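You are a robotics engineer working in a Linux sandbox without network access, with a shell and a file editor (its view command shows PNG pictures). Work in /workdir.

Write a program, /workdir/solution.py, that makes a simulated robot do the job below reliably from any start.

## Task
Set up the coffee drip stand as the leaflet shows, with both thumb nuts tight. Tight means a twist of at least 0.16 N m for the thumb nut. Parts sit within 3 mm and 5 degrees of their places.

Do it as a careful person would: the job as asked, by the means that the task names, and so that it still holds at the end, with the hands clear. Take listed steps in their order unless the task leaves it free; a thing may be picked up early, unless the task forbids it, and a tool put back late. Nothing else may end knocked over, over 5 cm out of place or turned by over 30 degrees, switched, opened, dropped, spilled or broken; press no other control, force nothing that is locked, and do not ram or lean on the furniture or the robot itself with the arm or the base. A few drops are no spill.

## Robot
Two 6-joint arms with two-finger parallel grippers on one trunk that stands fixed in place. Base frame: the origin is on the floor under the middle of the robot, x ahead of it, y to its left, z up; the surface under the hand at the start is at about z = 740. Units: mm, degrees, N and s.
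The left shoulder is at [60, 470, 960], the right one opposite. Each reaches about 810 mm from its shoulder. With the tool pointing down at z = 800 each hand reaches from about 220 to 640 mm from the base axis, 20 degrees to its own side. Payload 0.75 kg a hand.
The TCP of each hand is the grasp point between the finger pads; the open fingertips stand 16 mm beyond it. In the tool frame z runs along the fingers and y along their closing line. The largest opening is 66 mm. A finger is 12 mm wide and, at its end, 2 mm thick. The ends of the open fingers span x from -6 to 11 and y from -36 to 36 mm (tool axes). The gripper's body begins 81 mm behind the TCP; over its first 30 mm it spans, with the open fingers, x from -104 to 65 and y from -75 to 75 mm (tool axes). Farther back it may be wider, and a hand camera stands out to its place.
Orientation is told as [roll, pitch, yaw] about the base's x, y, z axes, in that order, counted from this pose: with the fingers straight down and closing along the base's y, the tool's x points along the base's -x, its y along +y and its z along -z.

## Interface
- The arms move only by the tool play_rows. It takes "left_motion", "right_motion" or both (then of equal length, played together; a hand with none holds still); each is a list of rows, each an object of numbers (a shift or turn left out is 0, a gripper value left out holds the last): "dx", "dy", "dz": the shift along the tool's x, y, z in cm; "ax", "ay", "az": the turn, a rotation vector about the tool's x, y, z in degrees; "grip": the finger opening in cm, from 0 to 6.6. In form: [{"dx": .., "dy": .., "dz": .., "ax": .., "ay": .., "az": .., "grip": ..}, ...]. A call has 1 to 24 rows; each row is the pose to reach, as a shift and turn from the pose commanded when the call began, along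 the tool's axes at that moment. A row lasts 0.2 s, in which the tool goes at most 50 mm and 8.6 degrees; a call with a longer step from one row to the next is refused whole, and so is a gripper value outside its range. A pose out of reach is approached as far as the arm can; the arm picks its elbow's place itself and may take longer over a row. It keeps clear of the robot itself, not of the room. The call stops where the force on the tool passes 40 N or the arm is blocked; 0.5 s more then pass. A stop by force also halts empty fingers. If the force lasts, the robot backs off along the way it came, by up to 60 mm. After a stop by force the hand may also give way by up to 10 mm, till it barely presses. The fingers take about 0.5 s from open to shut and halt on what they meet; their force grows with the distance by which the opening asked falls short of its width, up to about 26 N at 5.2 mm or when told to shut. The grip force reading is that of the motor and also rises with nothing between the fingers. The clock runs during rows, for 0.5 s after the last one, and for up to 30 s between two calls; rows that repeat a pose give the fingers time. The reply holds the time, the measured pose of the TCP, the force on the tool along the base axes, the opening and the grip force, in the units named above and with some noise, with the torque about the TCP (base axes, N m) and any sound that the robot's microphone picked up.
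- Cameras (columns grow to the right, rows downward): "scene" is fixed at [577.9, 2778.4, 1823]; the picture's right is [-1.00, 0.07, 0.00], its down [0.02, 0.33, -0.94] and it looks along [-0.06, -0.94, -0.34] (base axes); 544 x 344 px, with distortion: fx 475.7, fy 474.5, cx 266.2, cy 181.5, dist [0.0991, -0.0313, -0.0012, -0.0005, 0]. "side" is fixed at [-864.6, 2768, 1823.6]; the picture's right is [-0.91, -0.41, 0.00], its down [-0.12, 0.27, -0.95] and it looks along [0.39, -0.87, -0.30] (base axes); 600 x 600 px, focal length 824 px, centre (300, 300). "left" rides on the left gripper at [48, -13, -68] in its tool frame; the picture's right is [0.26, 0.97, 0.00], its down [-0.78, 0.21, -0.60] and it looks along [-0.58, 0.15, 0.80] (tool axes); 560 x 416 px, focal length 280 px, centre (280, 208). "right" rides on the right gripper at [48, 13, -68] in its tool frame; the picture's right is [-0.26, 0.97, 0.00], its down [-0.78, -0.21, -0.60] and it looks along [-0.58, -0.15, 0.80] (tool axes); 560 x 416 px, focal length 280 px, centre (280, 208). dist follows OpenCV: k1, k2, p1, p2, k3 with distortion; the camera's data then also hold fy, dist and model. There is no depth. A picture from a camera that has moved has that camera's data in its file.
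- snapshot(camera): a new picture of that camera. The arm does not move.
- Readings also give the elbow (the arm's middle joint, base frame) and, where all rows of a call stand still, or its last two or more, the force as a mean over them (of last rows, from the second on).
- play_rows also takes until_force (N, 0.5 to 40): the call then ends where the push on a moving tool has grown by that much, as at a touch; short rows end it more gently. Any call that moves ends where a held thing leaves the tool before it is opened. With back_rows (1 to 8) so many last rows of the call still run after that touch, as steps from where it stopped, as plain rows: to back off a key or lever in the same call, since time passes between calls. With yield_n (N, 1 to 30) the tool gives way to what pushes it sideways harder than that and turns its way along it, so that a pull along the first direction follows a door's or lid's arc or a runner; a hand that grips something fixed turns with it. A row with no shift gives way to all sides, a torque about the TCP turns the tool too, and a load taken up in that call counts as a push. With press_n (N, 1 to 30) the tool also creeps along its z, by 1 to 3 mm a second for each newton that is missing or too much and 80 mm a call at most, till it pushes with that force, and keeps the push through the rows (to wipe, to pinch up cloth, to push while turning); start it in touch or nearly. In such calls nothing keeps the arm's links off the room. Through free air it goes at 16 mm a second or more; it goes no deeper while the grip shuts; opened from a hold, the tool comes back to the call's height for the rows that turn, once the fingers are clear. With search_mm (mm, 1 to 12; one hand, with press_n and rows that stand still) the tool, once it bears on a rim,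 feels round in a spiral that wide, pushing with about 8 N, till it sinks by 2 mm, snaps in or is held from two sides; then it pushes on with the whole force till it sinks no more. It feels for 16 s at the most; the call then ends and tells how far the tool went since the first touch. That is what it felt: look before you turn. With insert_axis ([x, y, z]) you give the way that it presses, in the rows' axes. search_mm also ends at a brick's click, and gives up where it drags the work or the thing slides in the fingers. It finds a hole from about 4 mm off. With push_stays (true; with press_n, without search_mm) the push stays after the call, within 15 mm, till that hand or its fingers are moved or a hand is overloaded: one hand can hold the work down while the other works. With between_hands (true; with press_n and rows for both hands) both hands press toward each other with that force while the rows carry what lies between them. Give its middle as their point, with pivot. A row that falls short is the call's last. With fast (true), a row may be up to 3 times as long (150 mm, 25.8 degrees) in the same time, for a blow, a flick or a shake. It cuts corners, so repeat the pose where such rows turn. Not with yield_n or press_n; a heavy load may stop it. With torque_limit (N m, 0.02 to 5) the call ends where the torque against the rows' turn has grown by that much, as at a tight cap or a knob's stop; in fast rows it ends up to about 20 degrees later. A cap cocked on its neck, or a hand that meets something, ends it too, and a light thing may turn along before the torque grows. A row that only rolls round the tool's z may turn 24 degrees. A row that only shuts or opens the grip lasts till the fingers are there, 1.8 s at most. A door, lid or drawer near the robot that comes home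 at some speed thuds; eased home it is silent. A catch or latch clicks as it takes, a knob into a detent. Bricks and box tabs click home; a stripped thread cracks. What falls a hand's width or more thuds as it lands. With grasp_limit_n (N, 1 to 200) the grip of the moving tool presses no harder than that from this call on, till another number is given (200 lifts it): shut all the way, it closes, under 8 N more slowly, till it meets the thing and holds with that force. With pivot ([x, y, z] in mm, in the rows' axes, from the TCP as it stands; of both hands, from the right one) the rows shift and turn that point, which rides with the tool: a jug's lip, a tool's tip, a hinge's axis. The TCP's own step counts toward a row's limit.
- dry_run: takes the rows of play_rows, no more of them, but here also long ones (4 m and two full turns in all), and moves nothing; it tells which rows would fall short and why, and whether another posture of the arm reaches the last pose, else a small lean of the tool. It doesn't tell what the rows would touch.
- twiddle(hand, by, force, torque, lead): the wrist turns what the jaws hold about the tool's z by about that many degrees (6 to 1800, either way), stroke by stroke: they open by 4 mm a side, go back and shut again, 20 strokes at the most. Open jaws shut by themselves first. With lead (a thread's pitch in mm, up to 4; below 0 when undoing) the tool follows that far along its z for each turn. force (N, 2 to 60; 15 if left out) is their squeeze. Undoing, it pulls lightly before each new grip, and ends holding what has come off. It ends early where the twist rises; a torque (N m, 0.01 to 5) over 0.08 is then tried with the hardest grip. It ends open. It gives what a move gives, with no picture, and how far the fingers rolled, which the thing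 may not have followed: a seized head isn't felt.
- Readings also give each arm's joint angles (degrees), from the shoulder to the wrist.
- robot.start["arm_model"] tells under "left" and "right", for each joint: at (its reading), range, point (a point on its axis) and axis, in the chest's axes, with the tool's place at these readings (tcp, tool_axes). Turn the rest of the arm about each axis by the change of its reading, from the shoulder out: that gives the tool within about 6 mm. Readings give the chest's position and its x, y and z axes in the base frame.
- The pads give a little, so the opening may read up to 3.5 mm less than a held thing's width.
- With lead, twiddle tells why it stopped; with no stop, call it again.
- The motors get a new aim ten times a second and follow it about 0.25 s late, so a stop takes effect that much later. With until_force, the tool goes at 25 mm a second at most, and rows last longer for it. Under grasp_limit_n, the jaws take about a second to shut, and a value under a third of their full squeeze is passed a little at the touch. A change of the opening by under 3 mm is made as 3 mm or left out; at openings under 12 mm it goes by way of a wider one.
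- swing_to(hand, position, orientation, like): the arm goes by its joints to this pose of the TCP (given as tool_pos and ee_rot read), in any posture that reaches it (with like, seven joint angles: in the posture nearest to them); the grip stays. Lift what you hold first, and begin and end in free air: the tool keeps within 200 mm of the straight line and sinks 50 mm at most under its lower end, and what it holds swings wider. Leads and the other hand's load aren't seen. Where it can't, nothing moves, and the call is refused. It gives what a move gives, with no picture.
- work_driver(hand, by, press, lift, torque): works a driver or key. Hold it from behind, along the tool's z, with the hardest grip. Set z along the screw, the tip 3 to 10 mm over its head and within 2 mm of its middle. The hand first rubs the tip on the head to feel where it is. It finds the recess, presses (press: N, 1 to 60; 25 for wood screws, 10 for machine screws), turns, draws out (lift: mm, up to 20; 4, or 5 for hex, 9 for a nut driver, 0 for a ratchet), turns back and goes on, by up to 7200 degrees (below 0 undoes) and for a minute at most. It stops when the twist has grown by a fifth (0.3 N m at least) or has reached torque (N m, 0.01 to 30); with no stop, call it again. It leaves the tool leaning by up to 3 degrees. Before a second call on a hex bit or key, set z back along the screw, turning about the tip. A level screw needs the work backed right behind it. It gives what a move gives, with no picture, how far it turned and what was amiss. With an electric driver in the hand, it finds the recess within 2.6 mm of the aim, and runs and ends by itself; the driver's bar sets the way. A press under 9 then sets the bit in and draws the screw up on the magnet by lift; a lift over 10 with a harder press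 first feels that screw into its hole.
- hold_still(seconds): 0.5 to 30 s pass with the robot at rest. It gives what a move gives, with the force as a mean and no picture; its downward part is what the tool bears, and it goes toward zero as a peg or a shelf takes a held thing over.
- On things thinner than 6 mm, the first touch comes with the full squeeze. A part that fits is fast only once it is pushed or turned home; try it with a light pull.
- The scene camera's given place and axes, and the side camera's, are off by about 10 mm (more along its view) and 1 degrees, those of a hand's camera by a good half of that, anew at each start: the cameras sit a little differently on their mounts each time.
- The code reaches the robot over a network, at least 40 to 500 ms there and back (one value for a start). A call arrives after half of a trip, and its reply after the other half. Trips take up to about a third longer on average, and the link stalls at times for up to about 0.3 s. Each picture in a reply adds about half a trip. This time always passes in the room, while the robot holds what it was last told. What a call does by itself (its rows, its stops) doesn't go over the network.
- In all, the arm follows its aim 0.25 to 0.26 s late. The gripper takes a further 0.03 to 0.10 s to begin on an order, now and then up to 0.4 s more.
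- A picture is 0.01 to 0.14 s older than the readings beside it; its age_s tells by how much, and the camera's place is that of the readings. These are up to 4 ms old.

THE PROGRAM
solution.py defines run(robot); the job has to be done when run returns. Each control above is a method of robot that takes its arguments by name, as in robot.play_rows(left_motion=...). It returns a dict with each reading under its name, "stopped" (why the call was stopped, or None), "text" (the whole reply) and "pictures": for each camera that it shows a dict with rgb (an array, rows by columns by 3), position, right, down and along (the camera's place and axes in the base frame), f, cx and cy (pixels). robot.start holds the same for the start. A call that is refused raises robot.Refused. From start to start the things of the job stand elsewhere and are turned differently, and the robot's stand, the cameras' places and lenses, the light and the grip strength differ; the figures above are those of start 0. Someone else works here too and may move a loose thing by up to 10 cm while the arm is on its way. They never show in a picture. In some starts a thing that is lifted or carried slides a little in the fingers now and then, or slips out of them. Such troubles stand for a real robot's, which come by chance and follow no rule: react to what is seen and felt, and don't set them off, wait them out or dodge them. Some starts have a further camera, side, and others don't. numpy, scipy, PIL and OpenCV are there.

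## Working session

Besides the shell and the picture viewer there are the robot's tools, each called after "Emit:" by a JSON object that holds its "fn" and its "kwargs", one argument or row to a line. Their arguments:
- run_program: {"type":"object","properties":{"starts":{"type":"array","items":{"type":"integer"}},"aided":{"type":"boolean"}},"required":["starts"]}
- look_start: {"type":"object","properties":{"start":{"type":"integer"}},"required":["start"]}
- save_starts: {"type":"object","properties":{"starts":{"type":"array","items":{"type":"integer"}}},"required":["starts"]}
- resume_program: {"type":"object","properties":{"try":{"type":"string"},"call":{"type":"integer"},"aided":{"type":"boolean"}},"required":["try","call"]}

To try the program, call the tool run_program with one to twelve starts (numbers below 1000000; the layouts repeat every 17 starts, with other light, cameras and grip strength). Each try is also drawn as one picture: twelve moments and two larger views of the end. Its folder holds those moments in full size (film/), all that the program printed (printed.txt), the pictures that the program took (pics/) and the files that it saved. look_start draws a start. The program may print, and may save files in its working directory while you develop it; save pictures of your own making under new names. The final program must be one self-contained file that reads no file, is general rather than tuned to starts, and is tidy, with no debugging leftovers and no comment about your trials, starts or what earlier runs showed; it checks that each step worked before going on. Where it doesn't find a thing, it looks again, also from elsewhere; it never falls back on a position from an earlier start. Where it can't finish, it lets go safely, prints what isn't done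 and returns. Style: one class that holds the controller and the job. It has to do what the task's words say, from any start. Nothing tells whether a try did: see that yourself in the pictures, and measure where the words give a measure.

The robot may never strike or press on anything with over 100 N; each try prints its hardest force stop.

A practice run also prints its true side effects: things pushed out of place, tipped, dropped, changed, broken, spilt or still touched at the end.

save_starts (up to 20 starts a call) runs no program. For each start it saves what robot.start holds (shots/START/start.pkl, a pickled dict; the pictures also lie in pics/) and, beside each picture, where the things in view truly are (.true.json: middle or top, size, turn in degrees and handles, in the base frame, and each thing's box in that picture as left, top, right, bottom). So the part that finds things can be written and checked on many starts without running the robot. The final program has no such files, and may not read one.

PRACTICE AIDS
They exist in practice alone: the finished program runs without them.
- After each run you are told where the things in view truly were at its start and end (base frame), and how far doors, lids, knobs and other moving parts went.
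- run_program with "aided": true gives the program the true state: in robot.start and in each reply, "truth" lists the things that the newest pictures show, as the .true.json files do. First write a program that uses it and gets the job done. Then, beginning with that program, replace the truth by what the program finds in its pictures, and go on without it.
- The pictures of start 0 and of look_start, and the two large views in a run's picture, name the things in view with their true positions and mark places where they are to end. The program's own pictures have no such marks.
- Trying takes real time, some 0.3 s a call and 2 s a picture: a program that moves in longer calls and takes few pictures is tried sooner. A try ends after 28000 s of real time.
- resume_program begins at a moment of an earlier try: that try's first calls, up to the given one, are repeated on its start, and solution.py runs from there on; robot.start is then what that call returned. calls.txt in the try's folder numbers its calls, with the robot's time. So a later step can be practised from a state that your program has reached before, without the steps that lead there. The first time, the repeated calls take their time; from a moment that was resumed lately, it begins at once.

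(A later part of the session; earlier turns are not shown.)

```bash
cd /workdir && ls -la src dev && cat build.sh && wc -l src/*
```

```text
dev:
total 156
drwxr-xr-x 2 agent agent 4096 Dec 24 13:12 .
drwxr-xr-x 9 agent agent 4096 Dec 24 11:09 ..
-rw-r--r-- 1 agent agent 4904 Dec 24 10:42 ba.py
-rw-r--r-- 1 agent agent  793 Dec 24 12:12 ed.py
-rw-r--r-- 1 agent agent  815 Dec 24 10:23 ex1.py
-rw-r--r-- 1 agent agent 1581 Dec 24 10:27 ex2.py
-rw-r--r-- 1 agent agent 1453 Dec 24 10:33 ex3.py
-rw-r--r-- 1 agent agent 1238 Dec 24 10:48 ex4.py
-rw-r--r-- 1 agent agent 1896 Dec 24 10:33 exlib.py
-rw-r--r-- 1 agent agent 3950 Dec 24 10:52 fing.py
-rw-r--r-- 1 agent agent   11 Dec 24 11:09 flag.py
-rw-r--r-- 1 agent agent 2059 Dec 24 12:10 fric.py
-rw-r--r-- 1 agent agent 2262 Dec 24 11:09 hook1.py
-rw-r--r-- 1 agent agent  833 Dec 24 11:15 hook2.py
-rw-r--r-- 1 agent agent  735 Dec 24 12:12 hook3.py
-rw-r--r-- 1 agent agent 1319 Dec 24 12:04 hook4.py
-rw-r--r-- 1 agent agent 1576 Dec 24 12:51 hook5.py
-rw-r--r-- 1 agent agent 2002 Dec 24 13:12 hook6.py
-rw-r--r-- 1 agent agent  552 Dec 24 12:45 joints.py
-rw-r--r-- 1 agent agent 1015 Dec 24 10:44 kfit.py
-rw-r--r-- 1 agent agent 1334 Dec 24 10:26 kin0.py
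-rw-r--r-- 1 agent agent 3691 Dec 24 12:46 lib.py
-rw-r--r-- 1 agent agent  264 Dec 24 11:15 logged.py
-rw-r--r-- 1 agent agent  839 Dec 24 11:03 plot.py
-rw-r--r-- 1 agent agent  999 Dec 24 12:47 refit.py
-rw-r--r-- 1 agent agent 3055 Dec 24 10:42 shapes0.py
-rw-r--r-- 1 agent agent 1419 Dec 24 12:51 show.py
-rw-r--r-- 1 agent agent  598 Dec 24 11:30 t1.py
-rw-r--r-- 1 agent agent 1983 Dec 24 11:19 t2.py
-rw-r--r-- 1 agent agent 1421 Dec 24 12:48 t3.py
-rw-r--r-- 1 agent agent  775 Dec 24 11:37 t4.py
-rw-r--r-- 1 agent agent  611 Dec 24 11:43 t5.py
-rw-r--r-- 1 agent agent 2029 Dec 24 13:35 t6.py
-rw-r--r-- 1 agent agent 1058 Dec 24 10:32 tools.py
-rw-r--r-- 1 agent agent 5007 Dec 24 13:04 trace.py
-rw-r--r-- 1 agent agent 6348 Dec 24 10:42 vis0.py

src:
total 120
drwxr-xr-x 2 agent agent  4096 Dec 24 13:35 .
drwxr-xr-x 9 agent agent  4096 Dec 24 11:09 ..
-rw-r--r-- 1 agent agent  5850 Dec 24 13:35 a_geometry.py
-rw-r--r-- 1 agent agent  8987 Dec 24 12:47 b_shapes.py
-rw-r--r-- 1 agent agent 12225 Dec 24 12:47 c_pictures.py
-rw-r--r-- 1 agent agent  4452 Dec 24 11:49 d_finding.py
-rw-r--r-- 1 agent agent  8790 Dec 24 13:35 e_consts.py
-rw-r--r-- 1 agent agent  1393 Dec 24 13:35 f_class.py
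-rw-r--r-- 1 agent agent  8751 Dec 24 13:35 g_filter.py
-rw-r--r-- 1 agent agent  4253 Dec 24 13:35 h_motion.py
-rw-r--r-- 1 agent agent  7259 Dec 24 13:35 i_survey.py
-rw-r--r-- 1 agent agent  4526 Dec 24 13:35 j_planning.py
-rw-r--r-- 1 agent agent  7709 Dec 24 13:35 k_seats.py
-rw-r--r-- 1 agent agent 11819 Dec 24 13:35 l_handling.py
#!/bin/bash
# usage: build.sh [hook files...]
cd /workdir; cat src/[a-y]_*.py > solution.py
if [ $# -eq 0 ]; then cat src/z_run.py >> solution.py; else for f in "$@"; do cat $f >> solution.py; done; fi
python3 -c "import ast;ast.parse(open('/workdir/solution.py').read())" && wc -l solution.py
  172 src/a_geometry.py
  155 src/b_shapes.py
  229 src/c_pictures.py
   78 src/d_finding.py
  159 src/e_consts.py
   25 src/f_class.py
  170 src/g_filter.py
   79 src/h_motion.py
  129 src/i_survey.py
   69 src/j_planning.py
  118 src/k_seats.py
  231 src/l_handling.py
 1614 total
```

```bash
cd /workdir && cat src/a_geometry.py src/b_shapes.py
```

```text
"""Sets up the coffee drip stand with two arms, guided by the hand cameras.

The parts' shapes are matched to the edges in the pictures. One Kalman filter keeps the poses of all
parts together with the errors of both arms. Grips are planned against that map, and every step is
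checked by sight and by the arm's readings. Lengths are in mm, angles in radians.
"""
from types import SimpleNamespace as Record

import cv2
import numpy as np
from scipy.optimize import linear_sum_assignment
from scipy.spatial.transform import Rotation

DEG = np.pi / 180
X, Y, Z = range(3)
UP = np.array([0., 0., 1.])


# ---------------------------------------------------------------- rigid motions

def norm(v):
    return np.linalg.norm(v, axis=-1)


def unit(v):
    return v / (norm(v)[..., None] + 1e-12)


def ramp(value, low, high):
    return np.clip((value - low) / (high - low), 0, 1)


def turn(axis, angle):
    """Rotation matrices about a coordinate axis."""
    R = np.zeros(np.shape(angle) + (3, 3))
    i, j = (axis + 1) % 3, (axis + 2) % 3
    R[..., axis, axis] = 1
    R[..., i, i] = R[..., j, j] = np.cos(angle)
    R[..., j, i] = np.sin(angle)
    R[..., i, j] = -np.sin(angle)
    return R


def pose(p=(0, 0, 0), R=np.eye(3)):
    T = np.zeros(np.broadcast_shapes(np.shape(p)[:-1], np.shape(R)[:-2]) + (4, 4))
    T[..., :3, :3], T[..., :3, 3], T[..., 3, 3] = R, p, 1
    return T


def spin(angle):
    return pose(R=turn(Z, angle))


def inv(T):
    R = np.swapaxes(T[..., :3, :3], -1, -2)
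    return pose(-(R @ T[..., :3, 3:])[..., 0], R)


def carry(T, points):
    return points @ np.swapaxes(T[..., :3, :3], -1, -2) + (T[:3, 3] if T.ndim == 2 else T[..., None, :3, 3])


def shifted(T, shift):
    return pose(T[..., :3, 3] + shift, T[..., :3, :3])


def nudge(T, twist):
    """Shifts a pose and turns it about its own origin, both along the outer axes."""
    return pose(T[:3, 3] + twist[..., :3], Rotation.from_rotvec(twist[..., 3:]).as_matrix() @ T[:3, :3])


def delta(A, B):
    """The twist that nudges B to A."""
    return np.r_[A[:3, 3] - B[:3, 3], Rotation.from_matrix(A[:3, :3] @ B[:3, :3].T).as_rotvec()]


def lever(offset):
    """Maps a twist to the same motion told about a point that lies offset farther."""
    A = np.eye(6)
    A[:3, 3:] = np.cross(np.eye(3), offset).T
    return A


def axes_of(T):
    return np.kron(np.eye(2), T[:3, :3])


def spread(shift, angle):
    """Standard deviations of a twist, from mm and degrees."""
    return np.r_[np.ones(3) * shift, np.ones(3) * angle * DEG]


def tilt_of(T):
    return np.arccos(np.clip(T[..., 2, 2], -1, 1))


def levelled(T):
    """The pose set upright by the shortest turn."""
    return nudge(T, np.r_[0, 0, 0, unit(np.cross(T[:3, Z], UP)) * tilt_of(T)])


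# ---------------------------------------------------------------- the arms

UPPER_ARM, FOREARM, HAND = np.array([59.55, 0, 300]), 300., 199.8
DOWN = np.diag([-1., 1, -1])
JOINT_LOW = np.array([-170, -100, 21, -150, 12, -165]) * DEG
JOINT_HIGH = np.array([170, 67, 170, 150, 122, 165]) * DEG


def shoulder(side):
    return np.array([60, 470 * side, 960.])


def chain(side, q):
    """Tool pose, joint axes and points on them. side is +1 for the left arm and -1 for the right."""
    q = np.moveaxis(q, -1, 0)
    R1 = turn(Z, -side * q[0])
    R2 = R1 @ turn(Y, q[1])
    R3 = R2 @ turn(Y, q[2])
    R4 = R3 @ turn(Z, -side * q[3])
    R5 = R4 @ turn(Y, q[4])
    elbow = shoulder(side) + R2 @ UPPER_ARM
    wrist = elbow + FOREARM * R3[..., Z]
    tool = pose(wrist + HAND * R5[..., Z], R5 @ turn(Z, -side * q[5]))
    axes = [-side * R1[..., Z], R1[..., Y], R1[..., Y], -side * R3[..., Z], R4[..., Y], -side * R5[..., Z]]
    points = np.broadcast_arrays(shoulder(side), shoulder(side), elbow, wrist, wrist, wrist)
    return tool, np.stack(axes, -2), np.stack(points, -2)


def forward(side, q):
    return chain(side, q)[0]


def jacobian(side, q):
    tool, axes, points = chain(side, q)
    return np.c_[np.cross(axes, tool[:3, 3] - points), axes].T


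def backward(side, T):
    """Joint angles with the elbow up. A pose out of reach gives a straight arm pointing to it."""
    x, y, z = np.moveaxis(T[..., :3, 3] - HAND * T[..., :3, Z] - shoulder(side), -1, 0)
    upper, crank = norm(UPPER_ARM), np.arctan2(UPPER_ARM[X], UPPER_ARM[Z])
    bend = np.arccos(np.clip((x * x + y * y + z * z - upper ** 2 - FOREARM ** 2) / (2 * upper * FOREARM), -1, 1))
    heading = np.arctan2(y, x)
    lean = np.arctan2(np.hypot(x, y), z) - np.arctan2(FOREARM * np.sin(bend), upper + FOREARM * np.cos(bend)) - crank
    M = turn(Y, -lean - bend - crank) @ turn(Z, -heading) @ T[..., :3, :3]
    return np.stack([-side * heading, lean, bend + crank, -side * np.arctan2(M[..., 1, 2], M[..., 0, 2]),
                     tilt_of(M), -side * np.arctan2(M[..., 2, 1], -M[..., 2, 0])], -1)


def sagging(side, q):
    """Rough torque of the arm's own weight on each joint, N m."""
    tool, axes, points = chain(side, q)
    elbow, wrist = points[..., 2, :], points[..., 3, :]
    masses = [((shoulder(side) + elbow) / 2, .8, 2), ((elbow + wrist) / 2, .8, 3), (wrist + 90 * tool[..., :3, Z], .9, 6)]
    return sum((np.cross(at[..., None, :] - points, -.00981 * kg * UP) * axes).sum(-1) * (np.arange(6) < joints)
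               for at, kg, joints in masses)


def read_tool(reply, name):
    return pose(reply[name + '_tool_pos'], Rotation.from_euler('xyz', reply[name + '_ee_rot'], True).as_matrix() @ DOWN)


def read_joints(reply, name, side):
    """The joint readings, sharpened with the finer reading of the tool's place."""
    q = np.delete(reply[name + '_joint angles'], 2) * DEG
    noise = spread(.1, .04)
    J = jacobian(side, q) / noise[:, None]
    miss = delta(read_tool(reply, name), forward(side, q)) / noise
    return q + np.linalg.solve(J.T @ J + np.eye(6) / (.05 * DEG) ** 2, J.T @ miss)


# ---------------------------------------------------------------- shapes

GROUND, WOOD, BLACK, STEEL, TEAL, DEEP, BRASS, RED, GREY, BROWN, SHADE, SLOT, SHINY, BORE, SLATE, SOOT = range(16)
# Each stuff's brightness, red over green and green over blue, and then how much these vary.
COLOURS, SHADINGS = np.hsplit(np.array([
    [.84, .05, .12, .14, .02, .04], [.67, .18, .28, .13, .05, .07], [.26, .06, .12, .10, .05, .07],
    [.56, .04, .07, .27, .04, .05], [.44, -.10, .18, .12, .08, .05], [.17, -.70, .03, .08, .30, .05],
    [.60, .24, .70, .22, .07, .30], [.43, .75, .40, .12, .20, .25], [.53, .05, .13, .12, .03, .05],
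    [.31, .38, .52, .07, .07, .12], [.35, .25, .45, .10, .05, .12], [.18, .10, .20, .09, .20, .30],
    [.72, .06, .14, .20, .03, .05], [.36, .08, .10, .11, .04, .05], [.35, .05, .09, .07, .05, .07],
    [.18, .12, .21, .09, .07, .14]]), 2)
# The upright faces of a box are darker than its top.
FLANKS = np.array([{WOOD: SHADE, SLATE: SOOT}.get(stuff, stuff) for stuff in range(len(COLOURS))])


def block(x, y, low, high, stuff=SLATE, at=(0, 0)):
    return [(at[0] - x, at[0] + x, at[1] - y, at[1] + y, low, high, stuff)]


def walls(x, y, thick, low, high, stuff, at=(0, 0)):
    half = thick / 2
    return [b for s in (-1, 1) for b in block(half, y, low, high, stuff, (at[0] + s * (x - half), at[1]))
            + block(x - thick, half, low, high, stuff, (at[0], at[1] + s * (y - half)))]


def make_shape(blocks=(), lathes=(), holes=()):
    """A body made of boxes and of profiles (radius, height, stuff) turned about upright axes."""
    blocks = np.array(blocks, float).reshape(-1, 7)
    cones = np.array([(x, y, *a[:2], *b) for x, y, line in lathes for a, b in zip(line, line[1:])], float).reshape(-1, 7)
    points, tangents = [], []
    for box in blocks:
        for k in range(3):
            i, j = (k + 1) % 3, (k + 2) % 3
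            count = int((box[2 * k + 1] - box[2 * k]) / 3)
            for u in box[2 * i:2 * i + 2]:
                for v in box[2 * j:2 * j + 2]:
                    edge = np.empty((count, 3))
                    edge[:, k] = np.linspace(*box[2 * k:2 * k + 2], 2 * count + 1)[1::2]
                    edge[:, i], edge[:, j] = u, v
                    points.append(edge)
                    tangents.append(np.tile(np.eye(3)[k], (count, 1)))
    for x, y, line in lathes:
        for r, z, *_ in line:
            if r > 0:
                ring = turn(Z, np.linspace(0, 2 * np.pi, int(max(16, 2.5 * r)), endpoint=False))
                points.append([x, y, z] + r * ring[..., X])
                tangents.append(ring[..., Y])
    points = np.concatenate(points)
    low, high = points.min(0), points.max(0)
    middle = (low + high) / 2
    return Record(blocks=blocks, cones=cones, holes=holes, points=points, tangents=np.concatenate(tangents),
                  low=low, high=high, middle=middle, radius=norm(points - middle).max() + 1)


def turned(*line):
    return make_shape(lathes=[(0, 0, line)])


CUP_Y, POST_Y = 52, 130
BRIDGE_HOLES = [(0, 0, 6)] + [(0, s * y, r) for s in (-1, 1) for y, r in ((CUP_Y, 20.5), (POST_Y, 3.8))]
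SHAPES = dict(
    base=make_shape(block(58.7, 149.3, 0, 18.3, WOOD) + walls(49.8, 102.75, 3.75, 18.3, 23, SLATE)
                    + walls(13, 13, 4.5, 18.3, 41, SLATE, (0, -POST_Y)) + walls(13, 13, 4.5, 18.3, 41, SLATE, (0, POST_Y))),
    pan=make_shape(block(42.5, 95.8, 0, 3.5) + walls(44.7, 98, 2.2, 0, 17.7, SLATE)),
    grid=make_shape(block(40.4, 93.3, 12.2, 14.2, STEEL) + block(15.2, 2.2, 14.2, 36, GREY)
                    + [b for k in range(1, 8) for x in (-19, 19) for y in (-12 * k, 12 * k)
                       for b in block(14.5, 1.8, 14.2, 14.25, SLOT, (x, y))],
                    [(0, y, [(29, 14.2), (29, 16.7, SHINY), (26, 16.7, SHINY), (26, 14.2, SHINY)]) for y in (-CUP_Y, CUP_Y)]),
    beaker=turned((0, 0), (22.4, 0, TEAL), (28.9, 75, TEAL), (26, 75, TEAL), (19.6, 4, DEEP), (0, 4, DEEP)),
    post=make_shape(block(7.7, 7.7, 0, 130), [(0, 0, [(3, 130), (3, 154, STEEL), (0, 154, STEEL)])]),
    holder=make_shape(walls(13.4, 13.4, 4.4, 0, 20, GREY)),
    bridge=make_shape(block(29.1, 147.9, 0, 12, WOOD), holes=BRIDGE_HOLES,
                      lathes=[(x, y, [(r, 0), (r, 12, SHADE if r > 10 else SLOT)]) for x, y, r in BRIDGE_HOLES]),
    nut=turned((3.3, 0), (7.5, 0, BRASS), (7.5, 6, BRASS), (13.8, 6, BRASS), (13.8, 15, BRASS), (3.3, 15, BRASS), (3.3, 0, SLOT)),
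    cup=turned((0, 0), (19, 0, SHINY), (19, 12, SHINY), (27.9, 15.5, SHINY), (27.9, 58, SHINY), (26, 58, SHINY),
               (26, 17, BORE), (0, 17, STEEL)),
    disc=turned((0, 0), (24, 0, STEEL), (24, 2.2, STEEL), (3.2, 2.2, STEEL), (3.2, 22.8, STEEL), (6.85, 22.8, RED),
                (6.85, 38, RED), (0, 38, RED)),
    lid=turned((0, 0), (24, 0, BLACK), (24, 6, BLACK), (29.1, 6, BLACK), (29.1, 7.5, BLACK), (22.5, 11.4, BLACK),
               (9, 11.4, BLACK), (9, 24, WOOD), (7, 26, WOOD), (0, 26, WOOD)),
    brush=turned((0, 0), (5, 0, BRASS), (5, 31, BRASS), (8.85, 31, BROWN), (8.85, 75, BROWN), (6, 78, BROWN), (0, 78, BROWN)),
    stand=turned((11.9, 0), (11.9, 21, GREY), (6, 21, GREY), (6, 0, GREY)))


def outline(shape, eye):
    """Points and tangents of all edges, with the silhouettes of the turned parts as seen from eye."""
    points, tangents = [shape.points], [shape.tangents]
    for x, y, r0, z0, r1, z1, _ in shape.cones:
        count = int(abs(z1 - z0) / 2)
        if count:
            radius = r0 + (r1 - r0) * (eye[Z] - z0) / (z1 - z0)
            half = np.arccos(np.clip(radius / (np.hypot(eye[X] - x, eye[Y] - y) + 1e-9), -1, 1))
            for out in turn(Z, np.arctan2(eye[Y] - y, eye[X] - x) + np.array([-half, half]))[..., X]:
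                a, b = [x, y, z0] + r0 * out, [x, y, z1] + r1 * out
                points.append(np.linspace(a, b, 2 * count + 1)[1::2])
                tangents.append(np.tile(unit(b - a), (count, 1)))
    return np.concatenate(points), np.concatenate(tangents)


def cast(shape, eye, rays):
    """How far each ray goes before it meets the shape, and the stuff that it meets."""
    ranges, stuffs, tops = [], [], shape.blocks[:, 6].astype(int)
    dx, dy, dz = rays.T[:, :, None]
    with np.errstate(all='ignore'):
        near, far = -np.inf, np.inf
        for k, d in enumerate((dx, dy, dz)):
            a, b = (shape.blocks[:, 2 * k] - eye[k]) / d, (shape.blocks[:, 2 * k + 1] - eye[k]) / d
            near, far = np.maximum(near, np.minimum(a, b)), np.minimum(far, np.maximum(a, b))
        hit = (near < far) & (near > 0)
        for x, y, r in shape.holes:
            hit &= np.hypot(eye[X] + near * dx - x, eye[Y] + near * dy - y) > r
        ranges.append(np.where(hit, near, np.inf))
        stuffs.append(np.where(near == b, tops, FLANKS[tops]))
        x, y, r0, z0, r1, z1, stuff = shape.cones.T
        flat, x, y = z0 == z1, eye[X] - x, eye[Y] - y
        slope = (r1 - r0) / np.where(flat, 1, z1 - z0)
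        r = r0 + slope * (eye[Z] - z0)
        a, b = dx * dx + dy * dy - (slope * dz) ** 2, x * dx + y * dy - r * slope * dz
        root = np.sqrt(b * b - a * (x * x + y * y - r * r))
        for sign in (-1, 1):
            t = np.where(flat, (z0 - eye[Z]) / dz, (sign * root - b) / a)
            z, out = eye[Z] + t * dz, np.hypot(x + t * dx, y + t * dy)
            hit = np.where(flat, (out - r0) * (out - r1) <= 0, (z - z0) * (z - z1) <= 0) & (t > 0)
            ranges.append(np.where(hit, t, np.inf))
            stuffs.append(np.broadcast_to(stuff.astype(int), hit.shape))
    ranges = np.concatenate(ranges, 1)
    return ranges.min(1), np.concatenate(stuffs, 1)[np.arange(len(rays)), ranges.argmin(1)]


def trace(bodies, eye, rays):
    """Range, stuff and number of the body that each ray meets first. bodies are pairs of shape and pose."""
    far, stuff, who = np.full(len(rays), np.inf), np.full(len(rays), GROUND), np.full(len(rays), -1)
    for k, (shape, T) in enumerate(bodies):
        middle = carry(T, shape.middle) - eye
        i = np.flatnonzero(middle @ middle - (rays @ middle) ** 2 < shape.radius ** 2)
        if len(i):
            t, met = cast(shape, carry(inv(T), eye), rays[i] @ T[:3, :3])
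            first = t < far[i]
            far[i[first]], stuff[i[first]], who[i[first]] = t[first], met[first], k
    return far, stuff, who


def distance(shape, points):
    """Distance of points in the shape's own frame from it; below zero inside its boxes."""
    gap = np.full(len(points), np.inf)
    for box in shape.blocks[shape.blocks[:, 6] != SLOT]:
        out = np.maximum(box[0:6:2] - points, points - box[1:6:2])
        gap = np.minimum(gap, norm(np.maximum(out, 0)) + np.minimum(out.max(1), 0))
    for x, y, r0, z0, r1, z1, _ in shape.cones:
        r, z = np.hypot(points[:, X] - x, points[:, Y] - y) - r0, points[:, Z] - z0
        along = np.clip((r * (r1 - r0) + z * (z1 - z0)) / ((r1 - r0) ** 2 + (z1 - z0) ** 2), 0, 1)
        gap = np.minimum(gap, np.hypot(r - along * (r1 - r0), z - along * (z1 - z0)))
    return gap
```

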